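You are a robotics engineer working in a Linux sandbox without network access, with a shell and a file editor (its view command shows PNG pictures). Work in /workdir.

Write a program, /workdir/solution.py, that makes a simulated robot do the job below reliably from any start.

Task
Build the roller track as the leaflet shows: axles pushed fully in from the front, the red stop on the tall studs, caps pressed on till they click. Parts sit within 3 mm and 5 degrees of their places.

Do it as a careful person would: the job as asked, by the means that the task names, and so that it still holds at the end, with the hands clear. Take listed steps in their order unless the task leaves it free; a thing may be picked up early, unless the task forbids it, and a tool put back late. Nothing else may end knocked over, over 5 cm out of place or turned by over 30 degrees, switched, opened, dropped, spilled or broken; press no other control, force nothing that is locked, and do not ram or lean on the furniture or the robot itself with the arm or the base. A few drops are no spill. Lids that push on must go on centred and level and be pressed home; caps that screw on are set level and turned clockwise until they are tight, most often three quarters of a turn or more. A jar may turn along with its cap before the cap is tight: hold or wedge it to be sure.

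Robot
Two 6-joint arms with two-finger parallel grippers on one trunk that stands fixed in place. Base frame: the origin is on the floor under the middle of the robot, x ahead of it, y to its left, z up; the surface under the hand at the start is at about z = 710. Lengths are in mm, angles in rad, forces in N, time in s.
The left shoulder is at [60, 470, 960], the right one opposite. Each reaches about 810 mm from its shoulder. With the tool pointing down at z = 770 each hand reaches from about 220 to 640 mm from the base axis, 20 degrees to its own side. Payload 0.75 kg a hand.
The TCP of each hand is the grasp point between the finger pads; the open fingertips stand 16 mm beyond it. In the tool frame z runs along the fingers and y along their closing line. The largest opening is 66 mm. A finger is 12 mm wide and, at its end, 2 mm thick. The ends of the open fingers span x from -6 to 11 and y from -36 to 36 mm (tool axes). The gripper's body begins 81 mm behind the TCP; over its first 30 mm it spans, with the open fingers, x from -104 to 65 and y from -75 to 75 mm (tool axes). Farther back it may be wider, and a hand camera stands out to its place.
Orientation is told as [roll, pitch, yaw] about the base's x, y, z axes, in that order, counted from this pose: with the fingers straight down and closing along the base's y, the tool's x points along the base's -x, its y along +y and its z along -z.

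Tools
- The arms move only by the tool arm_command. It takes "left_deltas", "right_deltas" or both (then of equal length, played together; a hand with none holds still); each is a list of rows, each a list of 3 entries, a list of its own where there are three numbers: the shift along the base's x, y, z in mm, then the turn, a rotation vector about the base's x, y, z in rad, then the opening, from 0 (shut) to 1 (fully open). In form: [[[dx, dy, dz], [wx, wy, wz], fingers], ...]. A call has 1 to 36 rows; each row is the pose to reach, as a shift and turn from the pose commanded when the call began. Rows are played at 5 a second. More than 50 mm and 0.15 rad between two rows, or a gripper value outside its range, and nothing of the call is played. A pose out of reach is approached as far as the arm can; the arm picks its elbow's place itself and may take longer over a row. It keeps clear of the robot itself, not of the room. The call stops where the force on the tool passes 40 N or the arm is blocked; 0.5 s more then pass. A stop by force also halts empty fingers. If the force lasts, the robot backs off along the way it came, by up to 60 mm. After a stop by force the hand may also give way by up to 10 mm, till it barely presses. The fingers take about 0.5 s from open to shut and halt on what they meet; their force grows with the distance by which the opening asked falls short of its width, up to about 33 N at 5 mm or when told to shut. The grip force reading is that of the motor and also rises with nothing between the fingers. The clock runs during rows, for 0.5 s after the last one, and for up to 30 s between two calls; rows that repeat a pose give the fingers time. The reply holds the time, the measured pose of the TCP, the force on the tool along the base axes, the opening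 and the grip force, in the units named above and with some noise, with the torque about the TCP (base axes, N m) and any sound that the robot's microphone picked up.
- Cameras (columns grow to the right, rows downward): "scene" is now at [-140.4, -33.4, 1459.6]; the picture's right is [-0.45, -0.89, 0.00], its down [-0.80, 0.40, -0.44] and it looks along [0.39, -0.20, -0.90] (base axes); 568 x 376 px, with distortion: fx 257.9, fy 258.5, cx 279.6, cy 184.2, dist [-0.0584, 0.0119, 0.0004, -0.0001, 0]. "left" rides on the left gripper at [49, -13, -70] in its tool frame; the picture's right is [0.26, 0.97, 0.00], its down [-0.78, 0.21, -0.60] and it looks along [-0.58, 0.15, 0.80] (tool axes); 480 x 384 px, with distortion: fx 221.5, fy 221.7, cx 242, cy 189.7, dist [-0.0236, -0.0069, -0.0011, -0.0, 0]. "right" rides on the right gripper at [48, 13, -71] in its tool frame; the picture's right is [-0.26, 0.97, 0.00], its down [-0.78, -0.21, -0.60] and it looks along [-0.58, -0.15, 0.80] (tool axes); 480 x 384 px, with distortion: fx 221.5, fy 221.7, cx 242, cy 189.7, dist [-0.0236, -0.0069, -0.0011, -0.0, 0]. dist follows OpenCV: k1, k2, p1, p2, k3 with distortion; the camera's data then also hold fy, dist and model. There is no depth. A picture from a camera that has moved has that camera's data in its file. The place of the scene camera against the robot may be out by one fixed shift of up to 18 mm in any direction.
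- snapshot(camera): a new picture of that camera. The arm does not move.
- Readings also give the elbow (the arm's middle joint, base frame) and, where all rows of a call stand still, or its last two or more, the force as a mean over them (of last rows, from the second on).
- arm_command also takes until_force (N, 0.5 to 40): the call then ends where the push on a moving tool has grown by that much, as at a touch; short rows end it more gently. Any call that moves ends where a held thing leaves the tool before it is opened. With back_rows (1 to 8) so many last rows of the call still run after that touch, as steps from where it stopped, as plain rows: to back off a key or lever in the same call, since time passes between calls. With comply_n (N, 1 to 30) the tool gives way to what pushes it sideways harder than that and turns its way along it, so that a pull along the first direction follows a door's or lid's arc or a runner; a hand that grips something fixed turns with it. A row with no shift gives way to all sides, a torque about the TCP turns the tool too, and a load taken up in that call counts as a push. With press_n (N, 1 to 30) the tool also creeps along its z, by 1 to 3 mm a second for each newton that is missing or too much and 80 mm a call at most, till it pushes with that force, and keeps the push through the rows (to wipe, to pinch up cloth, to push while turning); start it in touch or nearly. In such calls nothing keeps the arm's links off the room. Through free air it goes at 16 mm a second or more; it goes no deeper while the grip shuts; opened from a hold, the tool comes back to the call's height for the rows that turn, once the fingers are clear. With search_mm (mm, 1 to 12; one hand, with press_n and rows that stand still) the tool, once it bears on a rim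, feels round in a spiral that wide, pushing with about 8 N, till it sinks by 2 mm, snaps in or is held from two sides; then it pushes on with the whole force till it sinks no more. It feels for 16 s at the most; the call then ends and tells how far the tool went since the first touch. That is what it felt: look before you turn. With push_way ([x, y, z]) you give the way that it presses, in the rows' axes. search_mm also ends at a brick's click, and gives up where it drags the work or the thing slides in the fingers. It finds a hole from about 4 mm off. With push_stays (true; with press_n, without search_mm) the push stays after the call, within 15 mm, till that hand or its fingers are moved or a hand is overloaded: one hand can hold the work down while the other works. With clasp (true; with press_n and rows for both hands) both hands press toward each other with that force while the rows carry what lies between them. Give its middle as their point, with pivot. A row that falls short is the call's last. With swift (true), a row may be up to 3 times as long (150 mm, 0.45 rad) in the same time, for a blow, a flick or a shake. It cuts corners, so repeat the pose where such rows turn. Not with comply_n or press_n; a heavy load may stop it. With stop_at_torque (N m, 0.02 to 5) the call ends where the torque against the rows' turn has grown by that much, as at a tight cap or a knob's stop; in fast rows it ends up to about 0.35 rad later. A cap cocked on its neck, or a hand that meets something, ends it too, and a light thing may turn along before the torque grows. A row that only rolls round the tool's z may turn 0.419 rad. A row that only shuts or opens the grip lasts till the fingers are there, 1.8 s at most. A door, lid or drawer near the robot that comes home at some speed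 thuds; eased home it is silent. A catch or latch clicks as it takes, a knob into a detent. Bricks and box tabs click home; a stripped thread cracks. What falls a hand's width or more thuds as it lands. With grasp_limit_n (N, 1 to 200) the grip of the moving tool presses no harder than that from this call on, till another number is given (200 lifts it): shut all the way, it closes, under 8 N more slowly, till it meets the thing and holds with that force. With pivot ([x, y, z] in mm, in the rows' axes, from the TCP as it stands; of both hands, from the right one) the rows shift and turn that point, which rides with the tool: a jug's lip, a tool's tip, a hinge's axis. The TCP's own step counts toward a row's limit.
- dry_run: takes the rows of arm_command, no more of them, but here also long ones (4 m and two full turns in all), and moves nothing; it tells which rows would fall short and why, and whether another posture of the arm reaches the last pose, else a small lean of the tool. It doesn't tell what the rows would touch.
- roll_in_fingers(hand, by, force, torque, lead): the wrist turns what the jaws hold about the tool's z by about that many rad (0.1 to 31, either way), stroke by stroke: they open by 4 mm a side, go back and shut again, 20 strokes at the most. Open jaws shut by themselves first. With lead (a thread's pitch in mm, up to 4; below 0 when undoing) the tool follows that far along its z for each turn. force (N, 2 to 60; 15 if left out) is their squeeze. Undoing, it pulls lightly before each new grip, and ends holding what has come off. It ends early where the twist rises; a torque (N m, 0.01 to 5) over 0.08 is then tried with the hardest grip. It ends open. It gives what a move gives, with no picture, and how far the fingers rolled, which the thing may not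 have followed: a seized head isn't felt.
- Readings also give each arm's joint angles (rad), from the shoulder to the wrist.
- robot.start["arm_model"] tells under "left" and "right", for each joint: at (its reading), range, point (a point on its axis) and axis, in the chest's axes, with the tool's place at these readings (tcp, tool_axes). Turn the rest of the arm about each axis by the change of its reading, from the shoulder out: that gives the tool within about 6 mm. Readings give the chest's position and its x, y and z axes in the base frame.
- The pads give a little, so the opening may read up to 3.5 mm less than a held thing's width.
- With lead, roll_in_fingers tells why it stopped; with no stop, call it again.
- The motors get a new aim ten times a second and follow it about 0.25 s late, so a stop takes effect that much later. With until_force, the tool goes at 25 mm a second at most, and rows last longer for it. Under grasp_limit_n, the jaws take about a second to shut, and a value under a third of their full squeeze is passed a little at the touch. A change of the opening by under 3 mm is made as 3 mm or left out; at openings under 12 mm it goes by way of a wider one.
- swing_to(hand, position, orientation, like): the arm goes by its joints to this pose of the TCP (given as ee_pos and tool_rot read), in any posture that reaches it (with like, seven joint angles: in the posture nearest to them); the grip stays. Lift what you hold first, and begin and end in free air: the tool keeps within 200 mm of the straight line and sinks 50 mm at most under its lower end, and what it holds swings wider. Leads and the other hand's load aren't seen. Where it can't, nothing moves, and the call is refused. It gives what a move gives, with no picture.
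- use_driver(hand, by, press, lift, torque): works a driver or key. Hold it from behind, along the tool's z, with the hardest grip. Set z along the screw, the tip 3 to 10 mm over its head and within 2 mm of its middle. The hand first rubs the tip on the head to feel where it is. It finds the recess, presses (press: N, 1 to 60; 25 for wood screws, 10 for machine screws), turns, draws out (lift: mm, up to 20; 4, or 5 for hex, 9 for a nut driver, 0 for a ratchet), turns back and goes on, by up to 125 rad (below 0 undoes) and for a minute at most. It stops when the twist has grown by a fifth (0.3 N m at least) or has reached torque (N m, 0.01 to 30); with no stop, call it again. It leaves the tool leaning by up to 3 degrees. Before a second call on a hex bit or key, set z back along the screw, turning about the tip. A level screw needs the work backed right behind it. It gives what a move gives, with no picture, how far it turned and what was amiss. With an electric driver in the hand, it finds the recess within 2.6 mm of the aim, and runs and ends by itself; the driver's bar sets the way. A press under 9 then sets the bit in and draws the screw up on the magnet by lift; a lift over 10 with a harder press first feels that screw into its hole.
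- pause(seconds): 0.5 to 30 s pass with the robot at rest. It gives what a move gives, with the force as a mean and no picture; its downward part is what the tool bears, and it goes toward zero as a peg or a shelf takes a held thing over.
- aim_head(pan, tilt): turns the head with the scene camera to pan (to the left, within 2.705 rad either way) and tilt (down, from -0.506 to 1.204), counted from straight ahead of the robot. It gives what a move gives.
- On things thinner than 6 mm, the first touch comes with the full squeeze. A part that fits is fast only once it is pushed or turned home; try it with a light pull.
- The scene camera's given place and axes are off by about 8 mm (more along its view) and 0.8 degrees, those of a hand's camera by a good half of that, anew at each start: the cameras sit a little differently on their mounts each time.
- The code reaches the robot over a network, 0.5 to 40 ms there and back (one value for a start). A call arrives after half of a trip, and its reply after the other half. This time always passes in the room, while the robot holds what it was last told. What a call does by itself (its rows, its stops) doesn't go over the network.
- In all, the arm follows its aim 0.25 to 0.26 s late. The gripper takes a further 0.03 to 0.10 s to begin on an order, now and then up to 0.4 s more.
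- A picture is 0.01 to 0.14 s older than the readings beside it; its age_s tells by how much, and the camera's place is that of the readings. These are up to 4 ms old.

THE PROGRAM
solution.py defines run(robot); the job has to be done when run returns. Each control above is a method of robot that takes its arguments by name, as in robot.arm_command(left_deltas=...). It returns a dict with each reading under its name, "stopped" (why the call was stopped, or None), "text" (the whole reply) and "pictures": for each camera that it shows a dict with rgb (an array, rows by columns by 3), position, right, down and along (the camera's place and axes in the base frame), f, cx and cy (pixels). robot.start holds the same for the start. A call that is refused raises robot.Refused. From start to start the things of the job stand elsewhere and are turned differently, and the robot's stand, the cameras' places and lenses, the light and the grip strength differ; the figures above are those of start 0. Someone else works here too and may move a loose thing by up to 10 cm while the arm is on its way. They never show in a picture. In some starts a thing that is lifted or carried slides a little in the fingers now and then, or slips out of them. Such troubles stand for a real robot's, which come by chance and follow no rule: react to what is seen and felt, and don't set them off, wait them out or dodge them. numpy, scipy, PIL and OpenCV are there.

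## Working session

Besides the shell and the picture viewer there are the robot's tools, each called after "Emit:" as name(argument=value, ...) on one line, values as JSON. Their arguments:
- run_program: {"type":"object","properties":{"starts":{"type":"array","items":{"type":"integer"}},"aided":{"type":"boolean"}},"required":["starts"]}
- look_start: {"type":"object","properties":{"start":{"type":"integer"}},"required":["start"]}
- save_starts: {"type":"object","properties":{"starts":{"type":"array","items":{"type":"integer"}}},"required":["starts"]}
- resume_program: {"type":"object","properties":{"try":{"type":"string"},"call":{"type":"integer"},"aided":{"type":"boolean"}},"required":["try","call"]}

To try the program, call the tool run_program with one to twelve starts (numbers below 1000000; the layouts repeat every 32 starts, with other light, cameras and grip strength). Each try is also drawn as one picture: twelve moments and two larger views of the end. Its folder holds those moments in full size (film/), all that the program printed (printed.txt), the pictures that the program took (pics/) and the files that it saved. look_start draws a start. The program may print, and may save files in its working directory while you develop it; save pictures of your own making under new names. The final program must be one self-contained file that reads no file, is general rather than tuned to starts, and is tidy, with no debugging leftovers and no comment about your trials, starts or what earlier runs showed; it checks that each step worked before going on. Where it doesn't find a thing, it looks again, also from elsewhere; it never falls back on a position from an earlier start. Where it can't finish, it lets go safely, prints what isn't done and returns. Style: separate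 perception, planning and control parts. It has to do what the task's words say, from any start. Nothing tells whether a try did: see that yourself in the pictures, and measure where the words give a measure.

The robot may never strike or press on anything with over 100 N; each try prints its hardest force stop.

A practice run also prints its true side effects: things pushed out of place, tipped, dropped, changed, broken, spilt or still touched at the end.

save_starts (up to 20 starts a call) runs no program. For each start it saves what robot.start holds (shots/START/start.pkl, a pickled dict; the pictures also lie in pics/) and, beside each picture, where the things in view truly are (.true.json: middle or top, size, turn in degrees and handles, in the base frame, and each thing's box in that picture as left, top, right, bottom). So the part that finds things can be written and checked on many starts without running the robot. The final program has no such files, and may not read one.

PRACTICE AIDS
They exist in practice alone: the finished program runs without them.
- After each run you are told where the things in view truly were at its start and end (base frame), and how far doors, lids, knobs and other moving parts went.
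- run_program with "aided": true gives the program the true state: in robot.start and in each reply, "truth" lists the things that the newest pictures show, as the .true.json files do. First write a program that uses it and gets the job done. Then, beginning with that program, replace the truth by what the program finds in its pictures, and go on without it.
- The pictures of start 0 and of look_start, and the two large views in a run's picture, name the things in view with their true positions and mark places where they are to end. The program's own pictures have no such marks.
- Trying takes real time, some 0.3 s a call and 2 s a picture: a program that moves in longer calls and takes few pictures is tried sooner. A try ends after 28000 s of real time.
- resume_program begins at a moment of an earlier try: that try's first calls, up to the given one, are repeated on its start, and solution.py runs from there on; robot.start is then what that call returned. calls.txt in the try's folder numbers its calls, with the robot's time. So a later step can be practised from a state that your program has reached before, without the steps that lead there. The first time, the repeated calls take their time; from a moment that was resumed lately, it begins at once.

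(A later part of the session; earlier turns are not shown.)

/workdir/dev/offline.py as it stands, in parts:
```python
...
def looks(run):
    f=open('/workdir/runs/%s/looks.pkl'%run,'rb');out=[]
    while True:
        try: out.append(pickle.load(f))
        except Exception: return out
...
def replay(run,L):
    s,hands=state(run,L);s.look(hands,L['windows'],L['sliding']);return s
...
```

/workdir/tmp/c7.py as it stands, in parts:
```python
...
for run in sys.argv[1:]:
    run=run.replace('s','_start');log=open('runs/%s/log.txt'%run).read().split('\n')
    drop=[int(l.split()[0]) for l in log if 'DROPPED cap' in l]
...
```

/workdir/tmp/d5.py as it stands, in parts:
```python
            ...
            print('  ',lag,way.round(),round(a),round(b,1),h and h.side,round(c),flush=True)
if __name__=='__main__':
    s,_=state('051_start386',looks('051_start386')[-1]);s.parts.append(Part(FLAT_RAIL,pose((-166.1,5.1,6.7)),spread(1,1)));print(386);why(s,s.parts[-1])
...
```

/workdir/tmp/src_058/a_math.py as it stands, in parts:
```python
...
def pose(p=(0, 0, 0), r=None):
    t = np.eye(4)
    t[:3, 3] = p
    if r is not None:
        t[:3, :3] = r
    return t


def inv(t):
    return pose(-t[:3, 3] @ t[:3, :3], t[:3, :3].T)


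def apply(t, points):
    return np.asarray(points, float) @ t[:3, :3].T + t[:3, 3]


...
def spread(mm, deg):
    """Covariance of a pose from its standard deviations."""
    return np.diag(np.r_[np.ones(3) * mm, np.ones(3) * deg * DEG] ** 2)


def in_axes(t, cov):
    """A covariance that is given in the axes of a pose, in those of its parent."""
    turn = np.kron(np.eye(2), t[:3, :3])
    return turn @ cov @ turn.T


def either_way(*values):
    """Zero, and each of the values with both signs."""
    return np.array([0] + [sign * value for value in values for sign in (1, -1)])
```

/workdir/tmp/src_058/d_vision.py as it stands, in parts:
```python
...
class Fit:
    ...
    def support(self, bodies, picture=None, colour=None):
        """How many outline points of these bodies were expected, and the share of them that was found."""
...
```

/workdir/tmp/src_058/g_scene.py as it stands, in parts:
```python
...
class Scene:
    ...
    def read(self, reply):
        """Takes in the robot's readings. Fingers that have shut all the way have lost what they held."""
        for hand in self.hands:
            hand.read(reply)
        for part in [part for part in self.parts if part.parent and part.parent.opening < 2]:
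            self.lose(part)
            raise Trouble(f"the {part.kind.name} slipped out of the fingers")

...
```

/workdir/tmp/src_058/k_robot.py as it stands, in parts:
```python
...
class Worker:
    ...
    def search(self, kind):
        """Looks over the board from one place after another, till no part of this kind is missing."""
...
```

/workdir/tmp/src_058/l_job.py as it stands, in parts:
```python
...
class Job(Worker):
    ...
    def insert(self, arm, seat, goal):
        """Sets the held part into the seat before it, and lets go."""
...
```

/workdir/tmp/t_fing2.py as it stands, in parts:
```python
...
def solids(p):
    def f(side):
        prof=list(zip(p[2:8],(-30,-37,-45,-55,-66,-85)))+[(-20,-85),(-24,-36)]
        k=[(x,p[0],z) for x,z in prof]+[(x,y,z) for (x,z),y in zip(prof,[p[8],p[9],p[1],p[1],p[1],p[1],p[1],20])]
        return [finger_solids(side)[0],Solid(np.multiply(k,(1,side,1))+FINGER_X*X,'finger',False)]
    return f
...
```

```bash
cd /workdir && grep -v "seek\|TEXT\|  move" runs/058_start425/log.txt | awk '($1>=22 && $1<=44) || ($1>=150 && $1<=200)' | cut -c1-170 | head -60; ls runs/058_start425/fit | sed -n 1,200p | tr '\n' ' ' | cut -c1-900
```

```text
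  23   57.2 look 0.28s kit 894/0.74 r [ 1.1  2.   3.3 -0.3 -0.7  0. ]
  23   57.2 review 434 0.72
  25   60.7 look 0.26s kit 895/0.80 r [ 0.1  0.2 -0.3 -0.  -0.4  0.1]
  25   60.7 review 541 0.75
  25   60.7 cap [ 80.4 321.1   8.8] 15 1.0
  26   62.1 == checkpoint survey; resume call 26 cpu 26
  26   62.1 === step 1 bring_forward []
  27   63.2 == checkpoint bring_forward; resume call 27 cpu 26
  27   63.2 === step 2 rail [48]
  27   63.2 fetch 8.1 right [-112.5    0.1   21. ] None
  30   67.4 look 0.21s kit 863/0.82 r [-0.7 -0.4 -0.7 -0.2 -0.6 -0.1]
  30   67.4 target rail 148/0.66 [-0.1 -0.3  0. ]
  32   68.5 look 0.15s kit 766/0.81 r [ 0.1  0.7  0.1  0.  -0.1  0.1]
  32   68.5 target rail 165/0.84 [-0.1 -0.6  0.1]
  35   70.8 look 0.16s kit 507/0.72 r [ 0.6 -0.7  0.  -0.  -0.  -0.1]
  35   70.8 close 167/0.66 [-0.1 -3.3  5.9]
  37   71.9 look 0.13s kit 473/0.71 r [ 0.3  0.6  0.6  0.1 -0.1  0.1]
  37   71.9 close 165/0.68 [ 0.  -0.4  0.4]
  40   74.1 look 0.17s kit 632/0.80 r [ 0.2 -0.1 -0.4  0.  -0.1 -0.1] rail [ 2.3 -1.3 -0.9  2.1 -0.6 -1.3] 130/0.59
  40   74.1 approach 6.0
  44   83.8 look 0.40s kit 1773/0.88 l [ 1.7  0.2  1.6 -0.   0.2 -0.2] r [ 1.2  0.9  0.1 -0.2 -0.1  0.1] rail [ 1.6  1.2 -1.4 -2.3  0.3  1.2] 310/0.72
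 150  181.9 look 0.26s kit 1611/0.87 l [ 0.  -0.1 -0.   0.   0.  -0. ] r [-0.4  0.5  0.3  0.1  0.   0.1] rail [-0.2 -0.   0.2 -0.1 -0.   0.1] 256/0.68
 150  181.9 keys [-0.4  0.6  1.4  0.6  0.6  3.1]
 153  182.9 look 0.28s kit 1619/0.87 l [ 0.   0.1 -0.1 -0.  -0.  -0. ] r [ 0.  -0.1  0.4  0.  -0.  -0. ] rail [-0.  -0.  -0.  -0.  -0.   0.1] 257/0.67
 153  182.9 keys [ 1.1 -1.   0.3  1.4 -1.   0.7]
 153  182.9 TROUBLE 1 the rail would not go in
 154  188.2 approach 11.4
 158  194.8 look 0.37s kit 1393/0.87 l [ 0.3 -0.2  1.4  0.1  0.   0.1] r [-0.   0.3 -0.4 -0.  -0.1  0.1] rail [-3.8 -0.2  5.  -0.1  0.1  0.5] 249/0.83
 158  194.8 approach 103.3
 161  196.2 look 0.34s kit 1348/0.88 l [ 0.1  0.   0.  -0.  -0.  -0. ] r [ 0.4 -0.7  0.4  0.  -0.  -0.1] rail [ 0.   0.2  0.1  0.4 -0.  -0.2] 226/0.87
 164  198.4 look 0.26s kit 1333/0.86 l [-0.  -0.2 -0.   0.1  0.1  0. ] r [-0.4  0.6 -0.5  0.   0.   0. ] rail [-0.1  0.   0.2  0.   0.  -0.1] 226/0.83
 164  198.4 keys [ 0.9 -0.4 -0.1  2.2 -0.4  0.5]
 167  199.5 look 0.26s kit 1322/0.89 l [ 0.   0.  -0.2 -0.  -0.  -0. ] r [-0.1  0.1  0.3 -0.   0.   0.1] rail [-0.5  0.1  0.4 -0.  -0.1 -0.3] 220/0.87
 167  199.5 keys [ 0.5  1.4 -0.9 -0.2  1.4 -0.1]
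 170  207.5 look 0.28s kit 1356/0.88 l [ 0.3  0.2 -0.  -0.   0.   0.1] r [ 0.3 -0.3  0.   0.1 -0.1 -0.1] rail [ 0.   0.1  0.  -0.   0.  -0.1] 246/0.89
 170  207.5 keys [-0.  -0.  -1.4 -1.1 -0.1  0.4]
 170  207.5 keys [-0.  -0.  66.3 -1.1 -0.1 68.1]
 173  208.7 look 0.29s kit 1363/0.88 l [ 0.   0.  -0.2 -0.  -0.  -0. ] r [ 0.7 -0.3  0.4 -0.1 -0.1 -0. ] rail [-0.1  0.  -0.  -0.  -0.1 -0.1] 246/0.89
 173  208.7 keys [-0.2  0.6 -0.9  0.1  0.6 -1. ]
 176  209.8 look 0.29s kit 1332/0.89 l [-0.4  0.1 -0.6  0.1  0.1  0. ] r [-0.6  0.4  0.1  0.   0.1 -0. ] rail [ 0.  -0.   0.2 -0.   0.1  0. ] 223/0.91
 176  209.8 keys [ 0.7  0.3 -1.4 -0.7  0.3 -1.9]
 176  209.8 keys [ 0.7  0.3 53.8 -0.7  0.3 53.3]
 179  217.9 look 0.29s kit 1333/0.90 l [-0.4 -0.2 -0.2 -0.   0.  -0.1] r [-0.1  0.1 -0.5 -0.1 -0.  -0. ] rail [-0.  -0.   0.   0.   0.   0.1] 248/0.92
 179  217.9 keys [ 0.5  0.6  1.   0.7  0.6 -0.1]
 179  217.9 keys [ 0.5  0.6 46.7  0.7  0.6 45.6]
 182  219.0 look 0.32s kit 1352/0.90 l [-0.  -0.  -0.2 -0.  -0.   0. ] r [-0.3  0.7  0.3  0.   0.1  0.1] rail [ 0.2  0.  -0.2  0.2  0.  -0. ] 254/0.95
 182  219.0 keys [-0.6  0.2  0.7 -0.3  0.2  1.1]
 185  220.3 look 0.26s kit 1313/0.86 l [ 0.  -0.  -0.1  0.  -0.  -0. ] r [ 0.4  0.  -0.2  0.  -0.1 -0. ] rail [-0.1 -0.   0.1 -0.   0.  -0. ] 256/0.91
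 185  220.3 keys [ 0.  -0.2 -1.6  0.  -0.2 -0.6]
 188  221.7 look 0.30s kit 1168/0.79 l [-0.   0.   0.6 -0.1 -0.1 -0. ] r [-0.3 -0.3  0.5 -0.   0.  -0. ] rail [-0.  -0.   0.1 -0.1 -0.   0. ] 209/0.90
 188  221.7 keys [0.4 0.4 1.3 1.  0.4 1.9]
 193  225.7 look 0.30s kit 1412/0.88 l [ 0.5 -0.1  0.1  0.   0.1 -0. ] r [-0.1 -0.7 -0.2 -0.  -0.1 -0.1]
 193  225.7 keys [ 0.7  0.3  0.3  0.9  0.3 -0.3]
 193  225.7 placed rail 237/0.97 [0.3 0.9]
 194  227.0 == checkpoint rail; resume call 194 cpu 50
 194  227.0 === step 3 rail [-48]
 194  227.0 fetch 2.6 right [-160.5    0.3   21. ] None
 196  230.4 look 0.17s kit 640/0.89 r [-1.2 -1.4 -0.9  0.2 -0.1  0.2]
 196  230.4 target rail 154/0.93 [ 0.3  0.4 -0. ]
 198  231.6 look 0.15s kit 539/0.88 r [ 0.2  0.9  0.6  0.1 -0.2  0. ]
0005.jpg 0007.jpg 0009.jpg 0011.jpg 0014.jpg 0016.jpg 0018.jpg 0021.jpg 0023.jpg 0025.jpg 0030.jpg 0032.jpg 0035.jpg 0037.jpg 0040.jpg 0044.jpg 0047.jpg 0050.jpg 0053.jpg 0056.jpg 0059.jpg 0062.jpg 0065.jpg 0068.jpg 0071.jpg 0074.jpg 0077.jpg 0080.jpg 0083.jpg 0086.jpg 0089.jpg 0092.jpg 0094.jpg 0097.jpg 0100.jpg 0103.jpg 0106.jpg 0109.jpg 0112.jpg 0115.jpg 0118.jpg 0121.jpg 0124.jpg 0127.jpg 0130.jpg 0133.jpg 0136.jpg 0139.jpg 0142.jpg 0144.jpg 0147.jpg 0150.jpg 0153.jpg 0158.jpg 0161.jpg 0164.jpg 0167.jpg 0170.jpg 0173.jpg 0176.jpg 0179.jpg 0182.jpg 0185.jpg 0188.jpg 0193.jpg 0196.jpg 0198.jpg 0201.jpg 0203.jpg 0206.jpg 0210.jpg 0213.jpg 0216.jpg 0219.jpg 0222.jpg 0225.jpg 0228.jpg 0231.jpg 0234.jpg 0239.jpg 0243.jpg 0245.jpg 0248.jpg 0250.jpg 0253.jpg 0256.jpg 0259.jpg 0262.jpg 0265.jpg 0268.jpg 0271.jpg 0276.jpg 0280.jpg 0282.jpg 0285.jpg 0287.jpg 0290.jpg 0294.jpg 0297.jpg 0300.jpg 
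```

View /workdir/runs/058_start425/fit/0056.jpg

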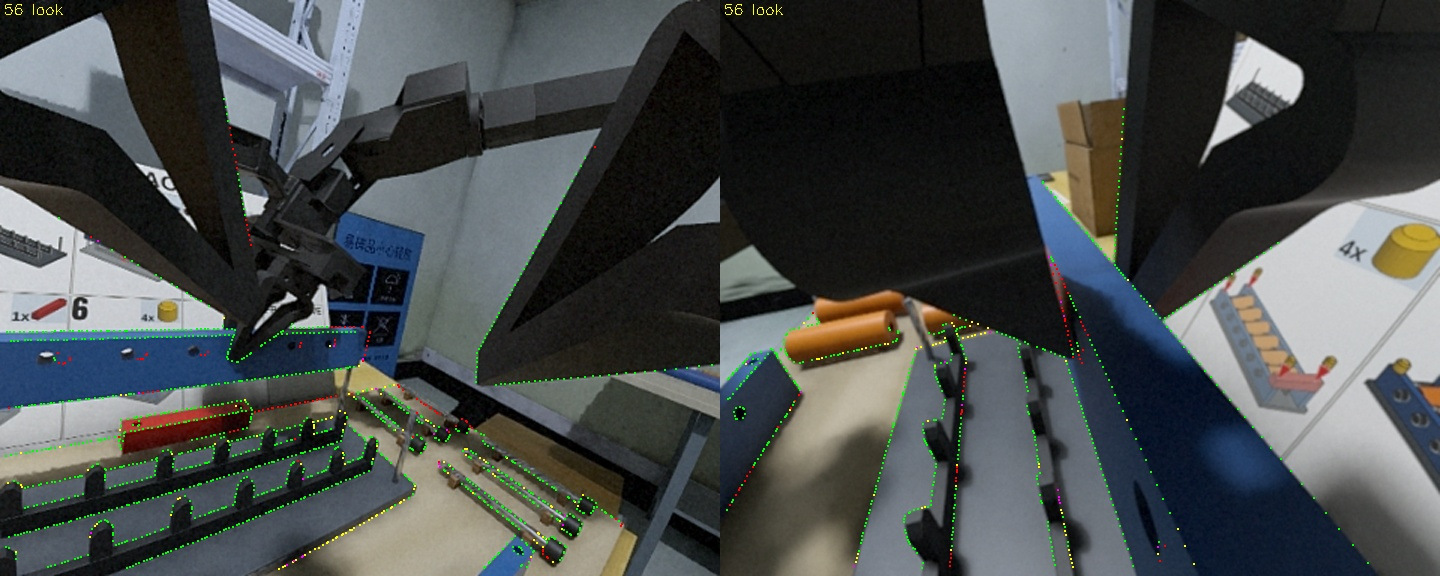

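View /workdir/runs/058_start425/fit/0167.jpg

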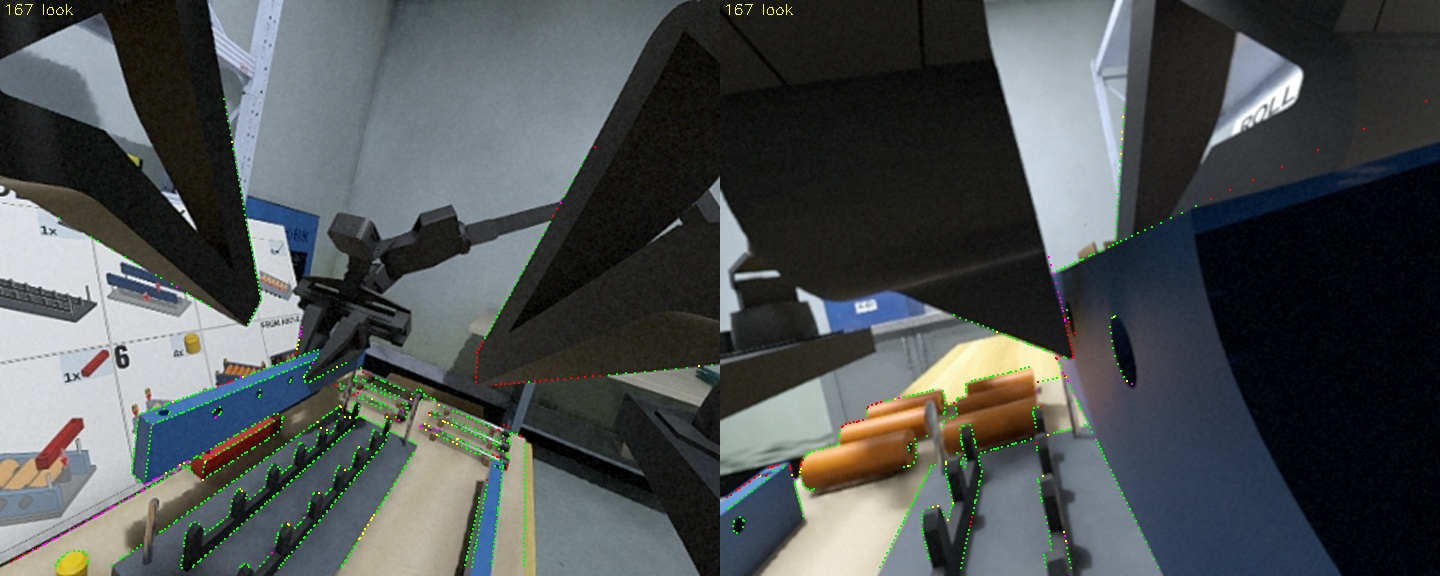

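```bash
cd /workdir && for r in runs/0[3-5]*_*; do [ -f $r/log.txt ] && n=$(grep -c "BLOCKED rail 74\|BLOCKED stop" $r/log.txt) && [ $n -ge 3 ] && echo "$r $(grep 'BLOCKED rail 74\|BLOCKED stop' $r/log.txt | awk '{printf "%s%s@%s ",$4,$6,$1}')"; done; ls -d runs/0[3-5]*_* | wc -l; sed -n 1,260p src/g_scene.py
```

```text
runs/030_start115 rail0@54 rail1@63 rail2@72 rail3@84 stop0@980 stop1@989 stop2@998 stop3@1013 stop0@1034 stop1@1043 stop2@1052 stop3@1064 stop0@1084 stop1@1093 stop2@1102 stop3@1111 stop0@1163 stop1@1175 stop2@1184 stop3@1193 stop0@1214 stop1@1223 stop2@1235 stop3@1244 stop0@1265 stop1@1277 stop2@1286 stop3@1295 
runs/038_start211 rail0@129 rail1@138 rail2@147 rail3@159 rail0@179 rail1@188 rail2@200 rail3@212 rail0@239 rail1@251 rail0@326 rail1@338 
runs/039_start249 rail0@49 rail1@61 rail2@73 rail3@85 
runs/040_start269 rail0@74 rail0@139 rail1@148 
runs/041_start300 stop0@1053 stop1@1068 stop2@1077 stop3@1092 stop0@1115 stop1@1124 stop2@1133 stop3@1148 stop0@1169 stop1@1178 stop2@1187 stop3@1199 stop0@1219 stop1@1228 stop2@1237 stop3@1249 stop0@1270 stop1@1279 stop2@1294 stop3@1306 stop0@1327 stop1@1336 stop2@1348 stop3@1360 stop0@1381 stop1@1390 stop2@1405 stop3@1414 
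runs/044_start329 rail0@177 rail1@186 rail2@195 rail3@204 rail0@249 rail1@258 rail2@267 rail3@276 rail0@297 rail1@306 rail2@315 rail3@324 
runs/044_start330 rail0@197 stop0@1196 stop1@1205 stop2@1214 stop3@1223 
runs/051_start387 rail0@126 rail1@135 rail2@147 
runs/058_start425 rail0@59 rail1@68 rail2@77 rail3@92 rail0@112 rail1@124 rail2@133 rail3@142 
123
from f_hand import *

TABLE_HEIGHT, PAD_GIVE = 710, 0.7
SIDES = ("left", "right")


class Trouble(Exception):
    """A step that can't be done."""


class Stopped(Trouble):
    """A move that the robot has cut short."""


class Part(Frame):
    """A part of the kit. Its parent is the hand that holds it; once it is firm, its pose in that hand is kept.

    A stray is one that has been lost and found again.
    """

    def __init__(self, kind, local, cov):
        super().__init__(local, cov, None, kind.solids)
        self.kind, self.origin, self.built, self.firm, self.stray = kind, local, False, False, False

    def become(self, kind, local):
        """Takes a bar to be of another of its kinds."""
        self.kind, self.solids, self.local = kind, kind.solids, local

    def gauge(self, opening):
        """Takes a held bar to be its twin if the opening of the fingers suits that one's width clearly better."""
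        kind, width = self.kind, opening + PAD_GIVE
        if kind.twin and abs(kind.twin.width - width) < abs(kind.width - width) - 0.2:
            self.become(kind.twin, self.local)

    @property
    def keys(self):
        return apply(self.world, self.kind.keys)

    def unrolled(self):
        """The pose of a bar once it is rolled upright about the line of its keys."""
        turn = basis(np.cross(self.world[:3, 1], Z), self.world[:3, 1])
        return pose(self.keys.mean(0) - turn @ self.kind.keys.mean(0), turn)

    def about_pads(self, cov):
        """The covariance of a held part's pose, given that of its point between the pads."""
        lever = np.eye(6)
        lever[:3, 3:] = np.cross(self.local[:3, 3] - (FINGER_X, 0, 10), np.eye(3))
        return lever @ cov @ lever.T

    def sliding(self, mm):
        """How a held part may have moved between the pads."""
        return self.about_pads(spread((mm, 0.1, mm), (0.15, 1.4 * mm, 0.15)))

    def square(self):
        """Centres a held part between the pads, and turns it flat to them."""
        t = self.local
        across, grip = t[:3, :3] @ self.kind.closing, min(apply(t, self.kind.grips), key=norm)
        turn = rot(np.cross(across, Y * np.sign(across[1])))
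        self.local = pose(grip * (1, 0, 1) + turn @ (t[:3, 3] - grip), turn @ t[:3, :3])

    def attach(self, hand, picked):
        """Notes that the hand has shut on the part."""
        self.origin = self.world if self.parent is None else None
        self.local, self.parent = inv(hand.world) @ picked, hand
        self.square()
        self.cov = self.about_pads(spread((1, 0.5, 1), (1, 2, 1)))

    def detach(self):
        self.local, self.parent, self.cov, self.firm = self.world, None, spread(1.5, 1.5), False

    def overlaps(self, other):
        """Whether so much of this part would be inside the other that they can't both be there."""
        core = apply(inv(other.world) @ self.world, np.vstack([solid.shell(-3) for solid in self.kind.filled]))
        return np.mean(np.min([solid.clearance(core) for solid in other.kind.filled], axis=0) < 0) > 0.1


def level_poses(places, yaws):
    """A level pose for each of the places at each of the yaws."""
    poses = np.tile(np.eye(4), (len(places), len(yaws), 1, 1))
    poses[:, :, :3, :3], poses[:, :, :3, 3] = turns(2, np.array(yaws)), np.array(places)[:, None]
    return poses.reshape(-1, 4, 4)


@cache
def part_marks(kind):
    """The colours of a part inside its outline, and not just outside it."""
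    return Marks(*((solid.shell(outward), solid.colour, weight / len(kind.filled))
                   for solid in kind.filled for outward, weight in ((-2.5, 1), (5, -0.5))))


def lying_poses(kind, maps, level, count=400):
    """Poses in which a part would lie at this level under the patches of its colour that the maps show."""
    middle, colour, places = apply(kind.rest, kind.solids[0].centre), NAMES.index(kind.solids[0].colour), []
    for colour_map in maps:
        pixels = np.argwhere(colour_map.maps[..., colour] > 0.2)[:, ::-1]
        eye, rays = colour_map.picture.eye, colour_map.picture.rays(pixels)
        rays = rays[rays[:, 2] < -0.1]
        places.append(eye + rays * (level + middle[2] - eye[2]) / rays[:, 2:] - middle[2] * Z)
    places = np.vstack(places)
    floor = PLATE if level == PLATE_TOP else BOARD
    over = ((places > floor.low) & (places < floor.high))[:, :2].all(1)
    places = places[(over == (level >= 0)) & (np.abs(places[:, :2] - (-60, 0)) < (200, 450)).all(1)]
    places = places[np.unique(places[:, :2] // min(kind.width / 3 + 1, 11), axis=0, return_index=True)[1]]
    yaws = np.arange(-np.pi / 2, np.pi * (1.5 if kind is AXLE else 0.5), min(kind.width, 30) / kind.length)
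    return level_poses(places[::len(places) // count + 1], yaws) @ shifted(kind.rest, -middle * (1, 1, 0))


def finger_marks(hand):
    """The colour of the fingers inside their outline, as the hand's own camera sees it, and not outside it."""
    groups = []
    for finger in hand.fingers:
        wedge = finger.solids[0]
        seen, crease = wedge.outline(apply(inv(finger.world), hand.camera.world[:3, 3]))
        seen = seen[~crease & (wedge.points[seen, 2] > -15)]
        groups += [(apply(finger.world, wedge.points[seen] - 1.5 * sign * wedge.outward[seen]), "finger", sign)
                   for sign in (1, -1)]
    return Marks(*groups)


def kit_marks(placed):
    """The colours of the board, of the base plate and of the parts placed as (kind, pose)."""
    plate = np.array([(x, y, PLATE_TOP) for x in (-54, -40, 0, 54) for y in np.linspace(-152, 152, 12)])
    groups = [(plate, "plate", 0.25)]
    groups += [(apply(t, kind.solids[0].shell(-3)[::2]), kind.solids[0].colour, kind.length / 2000)
               for kind, t in placed]
    board = np.array([(x, y, 0) for x in np.linspace(-195, 110, 9) for y in np.linspace(-340, 340, 19)])
    taken = cKDTree(np.vstack([points[:, :2] for points, _, _ in groups]))
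    return Marks(*groups, (board[taken.query(board[:, :2])[0] > 22], "board", 0.4))


class Scene:
    """What is known of the kit, its parts and the hands, kept up to date by pictures."""

    def __init__(self, robot):
        self.robot, self.parts = robot, []
        self.kit, self.room = (Frame(np.eye(4), solids=solids) for solids in (kit_solids(), room_solids()))
        self.hands = [Hand(side, robot.start) for side in SIDES]
        self.fit, self.pictures, self.last_seen = None, [], {}
        self.random, self.setbacks = np.random.default_rng(0), 0

    @property
    def bodies(self):
        return [self.kit, self.room] + self.parts + [body for hand in self.hands for body in hand.bodies]

    def partner(self, hand):
        return self.hands[1 - self.hands.index(hand)]

    def whim(self):
        """A cost drawn by chance, so that a step that has failed is planned differently."""
        return self.random.uniform(0, 3 * min(self.setbacks, 3))

    def loose(self, kind):
        return [part for part in self.parts if part.kind.proper is kind and not part.built]

    def built(self, kind):
        return [part for part in self.parts if part.kind is kind and part.built]

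    def shoot(self, hand):
        return Picture(self.robot.snapshot(camera=hand.side)["pictures"][hand.side], hand.camera, hand.gain)

    def album(self):
        """The last look's pictures, to be used along with later ones."""
        return [picture.kept([body for hand in self.hands for body in hand.bodies]) for picture in self.pictures]

    def mount_camera(self, hand, pictures):
        """Finds how the hand's camera sits from the outline of its open fingers."""
        marks, eye = finger_marks(hand), hand.camera.world[:3, 3]
        maps = [ColourMap(picture, [], marks.colours, 2) for picture in pictures]
        turn, along, fits = np.kron(np.eye(2), hand.local[:3, :3]), np.r_[hand.camera.local[:3, 2], 0, 0, 0], []
        across = hand.camera.cov - 0.95 * hand.camera.cov[0, 0] * np.outer(along, along)
        for depth in np.outer(np.linspace(-12, 12, 7), along):
            step, _ = best_step(lambda steps: marks.score(maps, moved(marks.points, -(steps + depth) @ turn.T, eye)),
                                across)
            first = {hand.camera: step + depth}
            fits.append(Fit(pictures, hand.fingers, hand.fingers, [hand.camera], (8, 5, 3, 2, 2), first))
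            fits[-1].undo()
        best = max(fits, key=lambda fit: fit.support(hand.fingers)[1])
        self.fit = best  # dev
        if best.support(hand.fingers)[1] < 0.65:
            return False
        hand.camera.nudge(best.total)
        return True

    def overview(self):
        """Seeks the kit in a picture from the head; if it is there, notes where it and its big parts are."""
        data = self.robot.snapshot(camera="scene")["pictures"]["scene"]
        eye = Frame(camera_pose(data), spread((20, 20, 15), (0.8, 0.8, 2)))
        picture, marks = Picture(data, eye), kit_marks([(ROLLER, runner) for runner in RUNNERS])
        places = [(x, y, TABLE_HEIGHT - TABLE_TOP) for x in range(300, 700, 16) for y in range(-500, 500, 16)]
        kit, _ = marks.best_pose([ColourMap(picture, [], marks.colours, 1.5, 1.8)],
                                 level_poses(places, np.arange(-42, 43, 6) * DEG), spread(10, (0.5, 0.5, 3)))
        eye.local, self.parts = inv(kit) @ eye.local, []
        picture.balance([self.kit])
        self.fit = Fit([picture], [self.kit, self.room], [self.kit], [eye], (5, 3, 2))
        if self.fit.support([self.kit])[1] < 0.4:
            return False
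        kit = camera_pose(data) @ inv(eye.local)
        kit = pose(np.r_[kit[:2, 3], TABLE_HEIGHT - TABLE_TOP], rot(rotvec(kit[:3, :3]) * Z))
        for hand in self.hands:
            hand.base = inv(kit)
            hand.set(hand.q, hand.opening)
        self.take_stock((ROLLER, RAIL, STOP), [picture])
        return len(self.parts) >= 4

    def missing(self, kind):
        return sum(part.kind.proper is kind for part in self.parts) < kind.count

    def seek(self, kind, pictures):
        """The best match by colour for a part that lies where no known body does; None if there is none.

        One that has been lost may have dropped straight down, have toppled over, or lie aslant on something.
        """
        maps = [ColourMap(picture, self.bodies, part_marks(kind).colours) for picture in pictures]
        last, level = self.last_seen.get(kind.name), spread((4, 4, 0.2), (0.2, 0.2, 3))
        aslant = spread((6, 12, 8), (5, 25, 3)) if kind.twin else spread(6, 10)
        guesses, found = [], []
        for form in [kind] if last is None else kind.outlines:
            guesses.append((form, np.vstack([lying_poses(form, maps, z) for z in (0, TABLE_TOP)]), level, 1))
            if last is not None:
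                guesses.append((form, lying_poses(form, maps, PLATE_TOP), level, 1))
                guesses += [(form, lying_poses(form, maps, z, 100), aslant, 0.8) for z in (-4, 8, 26, 50)]
        if last is not None:
            drops = np.array([shifted(last, -drop * Z) for drop in range(0, int(max(last[2, 3], 1)), 3)])
            guesses.append((kind, drops, spread(3, 3), 0.9))
        for form, poses, cov, odds in guesses:
            t, score = part_marks(form).best_pose(maps, poses, cov, 5 if odds == 1 else 9) if len(poses) else (None, 0)
            if score * odds > 0.3:
                part = Part(form, t, in_axes(t, cov))
                fit = Fit(pictures, self.bodies + [part], [part], [part], (4, 3, 2) if odds == 1 else (6, 4, 3, 2))
                found.append((odds * score * (fit.support([part])[1] + 0.1), part))
                print("seek", form.name, form.width, part.world[:3, 3], rotvec(part.world[:3, :3]) / DEG, round(score, 2), "%d/%.2f" % fit.support([part]), odds)  # dev
                if odds == 1:
                    fit.undo()
        return max(found, key=lambda entry: entry[0], default=(0, None))[1]

    def confirm(self, new, pictures):
        """Fits parts that were added on a guess, and takes back those whose outlines the pictures don't show."""
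        for part in new:
            part.stray = part.kind.name in self.last_seen
            if part.stray and part.kind.twin:
                self.reconsider(part, pictures)
        if new:
            fit = Fit(pictures, self.bodies, new, new, (4, 3, 2))
            fit.accept()
            for part in new:
                part.cov = part.cov + spread((2, 2, 0.2), (0.2, 0.2, 1))
                expected, share = fit.support([part])
                print(part.kind.name, part.world[:3, 3], expected, round(share, 2))  # dev
                earlier = [other for other in self.parts[:self.parts.index(part)] if other.kind.name == part.kind.name]
                if any(map(part.overlaps, earlier)) or expected < (30 if part.kind is AXLE else 8) or share < 0.45:
                    self.parts.remove(part)

    def choose(self, part, options, cov, pictures, windows):
        """Makes a bar that one of the (kind, pose, bonus) options whose outline, and holes above all, fit best."""
        fitted = []
        for kind, local, bonus in options:
            part.become(kind, local)
            part.cov = in_axes(local, cov)
            fit = Fit(pictures, self.bodies, [part], [part], windows)
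            (expected, share), holes = (fit.support([part], None, name) for name in (kind.solids[0].colour, "hole"))
```

```bash
cd /workdir && sed -n 260,444p src/g_scene.py
```

```text
            (expected, share), holes = (fit.support([part], None, name) for name in (kind.solids[0].colour, "hole"))
            overturned = part.local[2, 2] < 0.64
            fitted.append((expected * (share - 0.75 + bonus - overturned) + 2 * np.prod(holes), kind, part.local))
        print("choose", [(round(o[0]), round(o[1].width), round(o[2][1, 3]), round(np.arcsin(o[2][2, 0]) / DEG)) for o in sorted(fitted, key=lambda o: -o[0])[:5]])  # dev
        part.become(*max(fitted, key=lambda entry: entry[0])[1:])

    def reconsider(self, part, pictures):
        """Settles how far a bar is rolled over, then which of the twins it is and where its ends are."""
        kind, level = part.kind.proper, pose(part.local[:3, 3], part.unrolled()[:3, :3])
        rolled = [(form, level @ pose(r=rot(roll * DEG * Y)), 0.1 * (roll == 0))
                  for form in kind.outlines for roll in either_way(15, 30, 45)]
        self.choose(part, rolled, spread(4, (2, 6, 2)), pictures, (6, 4, 3, 2))
        shifted_twins = [(form, part.local @ pose(shift * Y) @ turn, 0.02 * (form is kind))
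                         for form, turn in ((part.kind, np.eye(4)), (part.kind.twin, HALF_TURN))
                         for shift in either_way(*np.arange(6, kind.length / 7, 6))]
        self.choose(part, shifted_twins, spread(2, 1), pictures, (3, 2))

    def tumble(self, part):
        """Settles from a close look whether a cap is as it was thought to be, upright, on its head or on its side."""
        sideways = [rot(Z * yaw) @ rot(Y * np.pi / 2) for yaw in np.arange(0, 360, 20) * DEG]
        thought, fitted = part.local, []
        for turn in [thought[:3, :3], np.eye(3), rot(Y * np.pi)] + sideways:
            part.local, part.cov = pose(thought[:3, 3], turn), spread((3, 3, 1), (1, 1, 6))
            fit = Fit(self.pictures, self.bodies, [part], [part], (5, 3, 2, 2))
            fitted.append((fit.sharpness() + 0.15 * (not fitted), part.local, fit))
        print("tumble", [round(100 * entry[0]) for entry in fitted])  # dev
        _, part.local, self.fit = max(fitted, key=lambda entry: entry[0])

    def take_stock(self, kinds, pictures):
        """Adds the parts of these kinds that are missing so far, where colours and outlines show them."""
        known = len(self.parts)
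        for kind in kinds:
            while self.missing(kind) and (part := self.seek(kind, pictures)):
                self.parts.append(part)
        self.confirm(self.parts[known:], pictures)

    def vacant(self, kind, poses):
        """Those of the poses at which a part of this kind would be clear of the loose parts and of its like."""
        others = [apply(part.world, part.kind.skin) for part in self.parts
                  if part.parent is None and (not part.built or part.kind is kind)]
        taken = cKDTree(np.vstack(others + [1e4 * Z]))
        return [t for t in poses if taken.query(apply(t, kind.skin))[0].min() > 8]

    def check_saddles(self, pictures):
        """Adds the axles that lie in their saddles."""
        new = [Part(AXLE, t, spread((2, 1, 0.5), 0.5)) for t in self.vacant(AXLE, SADDLES)]
        self.parts += new
        self.confirm(new, pictures)

    def register(self, hand, picture, needed):
        """Finds a hand's pose, however roughly it is known, from its picture; tells if that shows enough outlines."""
        standing, derivative = self.standing, hand.freedom()[1]
        marks = kit_marks([(part.kind, part.world) for part in standing[1:]])
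        screens = [body for body in self.bodies if body not in standing + [self.room]]
        maps, cov = [ColourMap(picture, screens, marks.colours, 3, 1.8)], derivative @ hand.cov @ derivative.T

        def fit_from(step, windows):
            hand.nudge(step)
            picture.balance(self.bodies)
            hand.nudge(-step)
            return Fit([picture], self.bodies, standing, [hand] + standing[1:], windows, {hand: step})

        best = None
        for caution in (0.01, 1, 0.003, 0.03, 0):
            def score(steps):
                doubt = (steps.T * np.linalg.solve(cov, steps.T)).sum(0)
                return marks.score(maps, moved(marks.points, -steps, hand.local[:3, 3])) - caution * doubt

            step = hand.cov @ derivative.T @ np.linalg.solve(cov, best_step(score, cov, 1000, 7)[0])
            fit = fit_from(step, (12, 9, 6, 4, 3, 2))
            fit.undo()
            print("  register", caution, "%d/%.2f" % fit.support(standing), derivative @ fit.total[fit.slices[0]])  # dev
            if fit.support(standing)[1] > needed:
                needed, best = fit.support(standing)[1], fit.total[fit.slices[0]]
                if needed > 0.85:
                    break
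        if best is not None:
            self.fit = fit_from(best, (6, 4, 3, 2))
            self.fit.accept()
            hand.gain = picture.gain
        return best is not None

    @property
    def standing(self):
        return [self.kit] + [part for part in self.parts if part.parent is None]

    @property
    def traced(self):
        return [self.kit] + self.parts + [finger for hand in self.hands for finger in hand.fingers]

    def look(self, hands, windows=(5, 3, 2), sliding=0.5):
        """Takes a picture from each of these hands and fits all that they show; held parts may have slid so far."""
        self.pictures = [self.shoot(hand) for hand in hands]
        parts = [part for part in self.parts if not part.firm]
        for part in parts:
            part.cov = part.cov + (spread(0.05, 0.03) if part.parent is None else part.sliding(sliding))
        for hand in self.hands:
            hand.cov[hand.WANDER, hand.WANDER] += spread(0.2, 0.05)
        self.jolt(0.05)
        self.fit = Fit(self.pictures, self.bodies, self.traced, self.hands + parts, windows)
        self.fit.accept([part for part in parts if self.fit.support([part])[1] < 0.3])

    def review(self, hand):
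        """Takes a wide look, and finds the hand anew if the kit isn't where it was, as after it has been pushed."""
        self.look([hand], (10, 6, 4, 3, 2))
        expected, share = self.fit.support([self.kit])
        print("review", expected, round(share, 2))  # dev
        if expected > 120 and share < 0.4:
            known, hand.cov = hand.cov, hand.cov + 0.3 * hand.prior
            if not self.register(hand, self.pictures[0], 0.65):
                hand.cov = known
                return
            self.jolt(5)
        self.audit()

    def jolt(self, mm):
        """Allows for the board having slid on the table by about so much."""
        for hand in self.hands:
            hand.cov[hand.STAND, hand.STAND] += spread((mm, mm, 0), (0, 0, mm / 5))

    def seen(self, part):
        """Whether the last look showed the part's outline where it is thought to be."""
        expected, share = self.fit.support([part])
        return expected >= 8 and share >= 0.4

    def missed(self, part):
        """Whether the last look should have shown the part's outline, and didn't."""
        return self.fit.support([part])[0] >= 8 and not self.seen(part)

    def relocate(self, part, cov):
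        """Seeks a part in the last look's pictures, within cov of where it was thought to be; tells if it was found."""
        marks, (expected, share) = part_marks(part.kind), self.fit.support([part])
        others = [body for body in self.bodies if body is not part]
        maps = [ColourMap(picture, others, marks.colours, 1.5) for picture in self.pictures]
        turn = np.kron(np.eye(2), part.parent.world[:3, :3] if part.parent else np.eye(3))
        points, known = apply(part.world, marks.points), part.cov
        step, score = best_step(lambda steps: marks.score(maps, moved(points, steps @ turn.T, part.world[:3, 3])), cov)
        part.cov = cov
        fit = Fit(self.pictures, self.bodies, [part], [part], (8, 5, 3, 2), {part: step})
        count, better = fit.support([part])
        print("relocate", part.kind.name, expected, round(share, 2), "->", count, round(better, 2), "score", round(score, 2), fit.total[:3], fit.total[3:] / DEG)  # dev
        if better >= max(0.45, share + 0.1) and count * better >= 15:
            fit.accept()
            return True
        fit.undo()
        part.cov = known
        return False

    def audit(self):
        """Seeks anew, or forgets, the loose parts that the last look should have shown clearly, and didn't."""
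        for part in self.standing[1:]:
            expected, share = self.fit.support([part])
            if not part.built and expected >= 30 and share < (0.15 if part.kind is AXLE else 0.35):
                if not self.relocate(part, spread((10, 10, 1), (1, 1, 10))):
                    self.lose(part)

    def load(self, hand):
        return next((part for part in self.parts if part.parent is hand), None)

    def lose(self, part):
        """Forgets a part that isn't where it was thought to be."""
        self.parts.remove(part)
        self.last_seen[part.kind.name] = part.world

    def read(self, reply):
        """Takes in the robot's readings. Fingers that have shut all the way have lost what they held."""
        for hand in self.hands:
            hand.read(reply)
        for part in [part for part in self.parts if part.parent and part.parent.opening < 2]:
            self.lose(part)
            raise Trouble(f"the {part.kind.name} slipped out of the fingers")

    def doubt(self, part, hands):
        """By how many mm pictures from these hands would leave the keys of a part in doubt."""
        estimates = self.hands + [part]
        information = block_diag(*(np.linalg.inv(hand.cov + 0.3 * hand.prior) for hand in self.hands),
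                                 np.linalg.inv(spread(2, 2)))
        for hand in hands:
            edges = Edges(Picture(hand.lens, hand.camera), self.bodies, self.traced)
            jacobian = edges.linearised(estimates)
            information += jacobian.T @ (jacobian * edges.weights()[:, None])
        keys = part.keys
        jacobian = slopes(keys.repeat(3, 0), np.tile(np.eye(3), (len(keys), 1)), [part], np.zeros(keys.size, int),
                          self.kit, estimates)
        return np.sqrt(np.trace(jacobian @ np.linalg.solve(information, jacobian.T)) / len(keys))
```

```bash
cd /workdir && cat dev/offline.py | head -60; grep -n "^class \|    def \|^def " src/d_vision.py
```

```text
import os;os.environ['OFFLINE']='1';os.environ['OPENBLAS_NUM_THREADS']='1'
import sys,pickle,json,glob,time
sys.path[:0]=['/workdir/src','/workdir/dev']
import numpy as np,cv2
from l_job import *
import viz
np.set_printoptions(precision=1,suppress=True,linewidth=220)
import c_model
KIND={n.lower():k for n,k in vars(c_model).items() if isinstance(k,Kind)};NAME={k:n for n,k in KIND.items()}
def files(run):
    return [f for f in sorted(glob.glob('/workdir/runs/%s/pics/*.png'%run),key=lambda f:(int(os.path.basename(f).split('_')[0]),f)) if not os.path.basename(f).startswith('000')]
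def data(f):
    d=json.load(open(f[:-4]+'.json'));d['rgb']=cv2.imread(f)[:,:,::-1];return d
class Fake:
    def __init__(s,run):
        s.run=run;s.start=pickle.load(open('/workdir/runs/%s/start.pkl'%run,'rb'));s.files=files(run);s.at=0
        for f in sorted(glob.glob('/workdir/runs/*_%s/start.pkl'%run.split('_')[1])):
            if 'left' not in s.start['pictures'] and 'left' in (d:=pickle.load(open(f,'rb')))['pictures']: s.start=d
    def snapshot(s,camera):
        f=s.files[s.at];s.at+=1;assert camera in f,(camera,f);return {'pictures':{camera:data(f)}}
def looks(run):
    f=open('/workdir/runs/%s/looks.pkl'%run,'rb');out=[]
    while True:
        try: out.append(pickle.load(f))
        except Exception: return out
_c={}
def state(run,L):
    if run not in _c: _c.clear();r=Fake(run);_c[run]=r,Scene(r)
    r,s=_c[run];r.at=L['shot']
    for h,(e,c,q,o,b,cam,g) in zip(s.hands,L['hands']):
        h.errors,h.cov,h.base,h.gain=e.copy(),c.copy(),b,g;h.camera.local=cam;h.set(q,o)
    s.parts=[]
    for name,local,cov,par,seat in L['parts']:
        p=Part(KIND[name],local,cov);p.built=seat is not None and seat is not False;p.parent=par and s.hands[SIDES.index(par)];s.parts.append(p)
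    return s,[s.hands[SIDES.index(x)] for x in L['sides']]
def replay(run,L):
    s,hands=state(run,L);s.look(hands,L['windows'],L['sliding']);return s
def at(run,n): return next(L for L in looks(run) if L['n']>=n)
def shots(scene,k=1.5,text=''): return [viz.draw(e,k,text=text) for e in scene.fit.edges]
def checkpoint(run,n=10**6):
    import c_model
    r=Fake(run)
    class Un(pickle.Unpickler):
        def persistent_load(s,i): return r if i=='robot' else None if i=='none' else getattr(c_model,i[5:])
    f=[f for f in sorted(glob.glob('/workdir/runs/%s/ck/*.pkl'%run)) if int(f[-8:-4])<=n][-1]
    job,_=Un(open(f,'rb')).load();s=job.scene;s.pictures=[]
    for p in s.parts: p.solids=p.kind.solids;p.firm=getattr(p,'firm',False);p.stray=getattr(p,'stray',False)
    s.kit.solids,s.room.solids=kit_solids(),room_solids()
    for h in s.hands:
        h.solids=hand_solids()+[camera_solid()]
        for f,k in zip(h.fingers,(-1,1)): f.solids=finger_solids(k)
    return job
23:def likeness(rgb, colour, tolerance=1.0, shade=False):
33:def camera_pose(data):
38:class Picture:
41:    def __init__(self, data, frame, gain=(1, 1, 1)):
50:    def kept(self, bodies):
58:    def eye(self):
61:    def _bent(self, xy):
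69:    def project(self, points):
75:    def rays(self, pixels):
84:    def inside(self, pixels, margin=3):
87:    def sample(self, pixels):
92:    def cast(self, pixels, bodies):
106:    def grid(self, step):
109:    def balance(self, bodies):
122:class Marks:
125:    def __init__(self, *groups):
131:    def score(self, maps, clouds):
134:    def best_pose(self, maps, poses, cov, rounds=5):
144:class ColourMap:
149:    def __init__(self, picture, bodies, colours, blur=0.7, tolerance=1.0):
164:    def votes(self, points, colours):
176:def moved(points, steps, origin):
182:def best_step(score, cov, count=400, rounds=5):
193:def slopes(points, ways, bodies, owners, reference, estimates):
207:class Edges:
210:    def __init__(self, picture, bodies, traced):
237:    def _outlines(self, traced):
251:    def _profile(self, at, steps):
257:    def _steps_in_colour(self, at, window):
269:    def _bands_of_steel(self, at, window):
282:    def match(self, window):
298:    def weights(self):
305:    def linearised(self, estimates):
318:class Fit:
321:    def __init__(self, pictures, bodies, traced, estimates, windows, first_steps=None):
334:    def _move(self, step):
339:    def _step(self, scale):
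348:    def accept(self, rejected=()):
357:    def undo(self):
361:    def support(self, bodies, picture=None, colour=None):
371:    def sharpness(self):
```

```bash
cd /workdir && export PYTHONPATH=$PYTHONPATH:tmp:dev && cat > tmp/r1.py <<'EOF'
from offline import *
import g_scene,re
g_scene.print=lambda *a:None
def trial(s,part,shifts=either_way(3,6,9)):
    l0,c0=part.local,part.cov;out=[]
    for sh in shifts:
        part.local=l0@pose(sh*Y);part.cov=in_axes(l0,spread(1,0.5))
        fit=Fit(s.pictures,s.bodies,[part],[part],(3,2))
        (e,sh_),holes=(fit.support([part],None,n) for n in (part.kind.solids[0].colour,'hole'))
        out.append((e*(sh_-0.75)+2*np.prod(holes),apply(inv(l0),part.local[:3,3])[1],e,sh_,holes))
    part.local,part.cov=l0,c0
    b=max(out,key=lambda o:o[0])
    return 'now %.0f (%.1f %d/%.2f h%d/%.2f) best %.0f (%.1f %d/%.2f h%d/%.2f)'%(*out[0][:4],*out[0][4],*b[:4],*b[4])
if __name__=='__main__':
  for run in sys.argv[1:]:
    log=open('runs/%s/log.txt'%run).read().splitlines()
    ns=[int(l.split()[0]) for l in log if re.search('BLOCKED (rail 74|stop)',l)][:5]
    LS=looks(run)
    for n in ns:
        L=next(L for L in LS if L['n']>=n)
        try:
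            s=replay(run,L);part=next(p for p in s.parts if p.parent)
            print(run,n,part.kind.name,trial(s,part),flush=True)
        except Exception as e: print(run,n,'err',repr(e)[:80])
EOF
python3 -c "
import sys;sys.path.insert(0,'src')
from a_math import *
print(either_way(3,6,9))"; python3 tmp/r1.py 058_start425 058_start421 044_start329 044_start330 051_start387 040_start269 039_start249 038_start211 2>&1 | cut -c1-150
```

```text
[ 0  3 -3  6 -6  9 -9]
058_start425 59 rail now 61 (-0.9 272/0.91 h42/0.21) best 142 (6.6 276/0.93 h51/0.90)
058_start425 68 rail now 67 (0.0 268/0.92 h42/0.26) best 128 (7.7 270/0.93 h47/0.85)
058_start425 77 rail now 72 (-1.2 264/0.92 h48/0.29) best 138 (6.7 262/0.93 h48/0.94)
058_start425 92 rail now 70 (-0.0 257/0.94 h43/0.26) best 135 (7.8 259/0.95 h47/0.87)
058_start425 112 rail now 71 (0.0 247/0.94 h44/0.27) best 142 (7.8 245/0.96 h50/0.92)
058_start421 109 rail now 78 (0.0 263/0.81 h40/0.78) best 78 (0.0 263/0.81 h40/0.78)
058_start421 118 rail now 63 (0.0 262/0.80 h32/0.78) best 71 (-0.1 264/0.78 h41/0.76)
044_start329 177 rail now -51 (0.8 257/0.51 h32/0.19) best -51 (0.8 257/0.51 h32/0.19)
044_start329 186 rail now -49 (-0.4 240/0.55 h38/0.00) best -41 (7.4 237/0.54 h41/0.12)
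044_start329 195 rail now -31 (1.3 255/0.61 h36/0.06) best -25 (-8.8 253/0.64 h38/0.05)
044_start329 204 rail now -21 (0.1 243/0.64 h37/0.08) best -20 (-9.2 244/0.64 h41/0.07)
044_start329 249 rail now -26 (-0.9 198/0.62 h24/0.00) best -14 (-9.9 188/0.68 h21/0.00)
044_start330 197 rail now 101 (0.0 299/0.98 h23/0.70) best 101 (0.0 299/0.98 h23/0.70)
044_start330 1196 stop now 20 (-0.1 162/0.79 h27/0.26) best 27 (6.3 164/0.80 h17/0.53)
044_start330 1205 stop now 19 (0.0 151/0.78 h28/0.25) best 28 (6.7 158/0.81 h18/0.50)
044_start330 1214 stop now 18 (0.0 153/0.78 h24/0.29) best 73 (12.4 152/0.98 h19/1.00)
044_start330 1223 stop now 2 (-1.2 139/0.72 h32/0.09) best 50 (11.7 142/0.89 h15/1.00)
051_start387 126 rail now 59 (-0.4 203/0.94 h22/0.45) best 77 (-7.5 199/0.97 h20/0.80)
051_start387 135 rail now 78 (-1.1 200/0.98 h22/0.73) best 86 (-1.6 194/0.97 h25/0.84)
051_start387 147 rail now 76 (-0.0 198/0.97 h21/0.76) best 84 (-0.1 196/0.97 h25/0.80)
040_start269 74 rail now 114 (-0.0 265/0.92 h35/0.97) best 114 (-0.0 265/0.92 h35/0.97)
040_start269 139 rail now 115 (0.0 252/0.90 h38/1.00) best 115 (0.0 252/0.90 h38/1.00)
040_start269 148 rail now 116 (-0.1 250/0.88 h42/0.98) best 116 (-0.1 250/0.88 h42/0.98)
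039_start249 49 rail now 126 (-0.0 286/0.95 h36/0.94) best 126 (0.2 284/0.94 h40/0.90)
039_start249 61 rail now 124 (0.0 274/0.95 h38/0.92) best 124 (0.0 274/0.95 h38/0.92)
039_start249 73 rail now 112 (-0.0 275/0.93 h32/0.97) best 113 (0.1 273/0.93 h35/0.91)
039_start249 85 rail now 116 (0.0 266/0.95 h35/0.91) best 116 (0.0 266/0.95 h35/0.91)
038_start211 129 rail now 57 (-0.5 268/0.90 h36/0.22) best 114 (-7.6 271/0.92 h36/0.94)
038_start211 138 rail now 55 (-0.2 264/0.92 h44/0.11) best 107 (-8.6 262/0.93 h36/0.83)
038_start211 147 rail now 48 (-0.0 248/0.90 h46/0.11) best 99 (-7.8 249/0.91 h33/0.91)
038_start211 159 rail now 49 (0.1 239/0.92 h46/0.09) best 108 (-7.9 244/0.92 h39/0.85)
038_start211 179 rail now 45 (-0.1 234/0.90 h50/0.10) best 92 (-8.0 234/0.90 h37/0.76)
```

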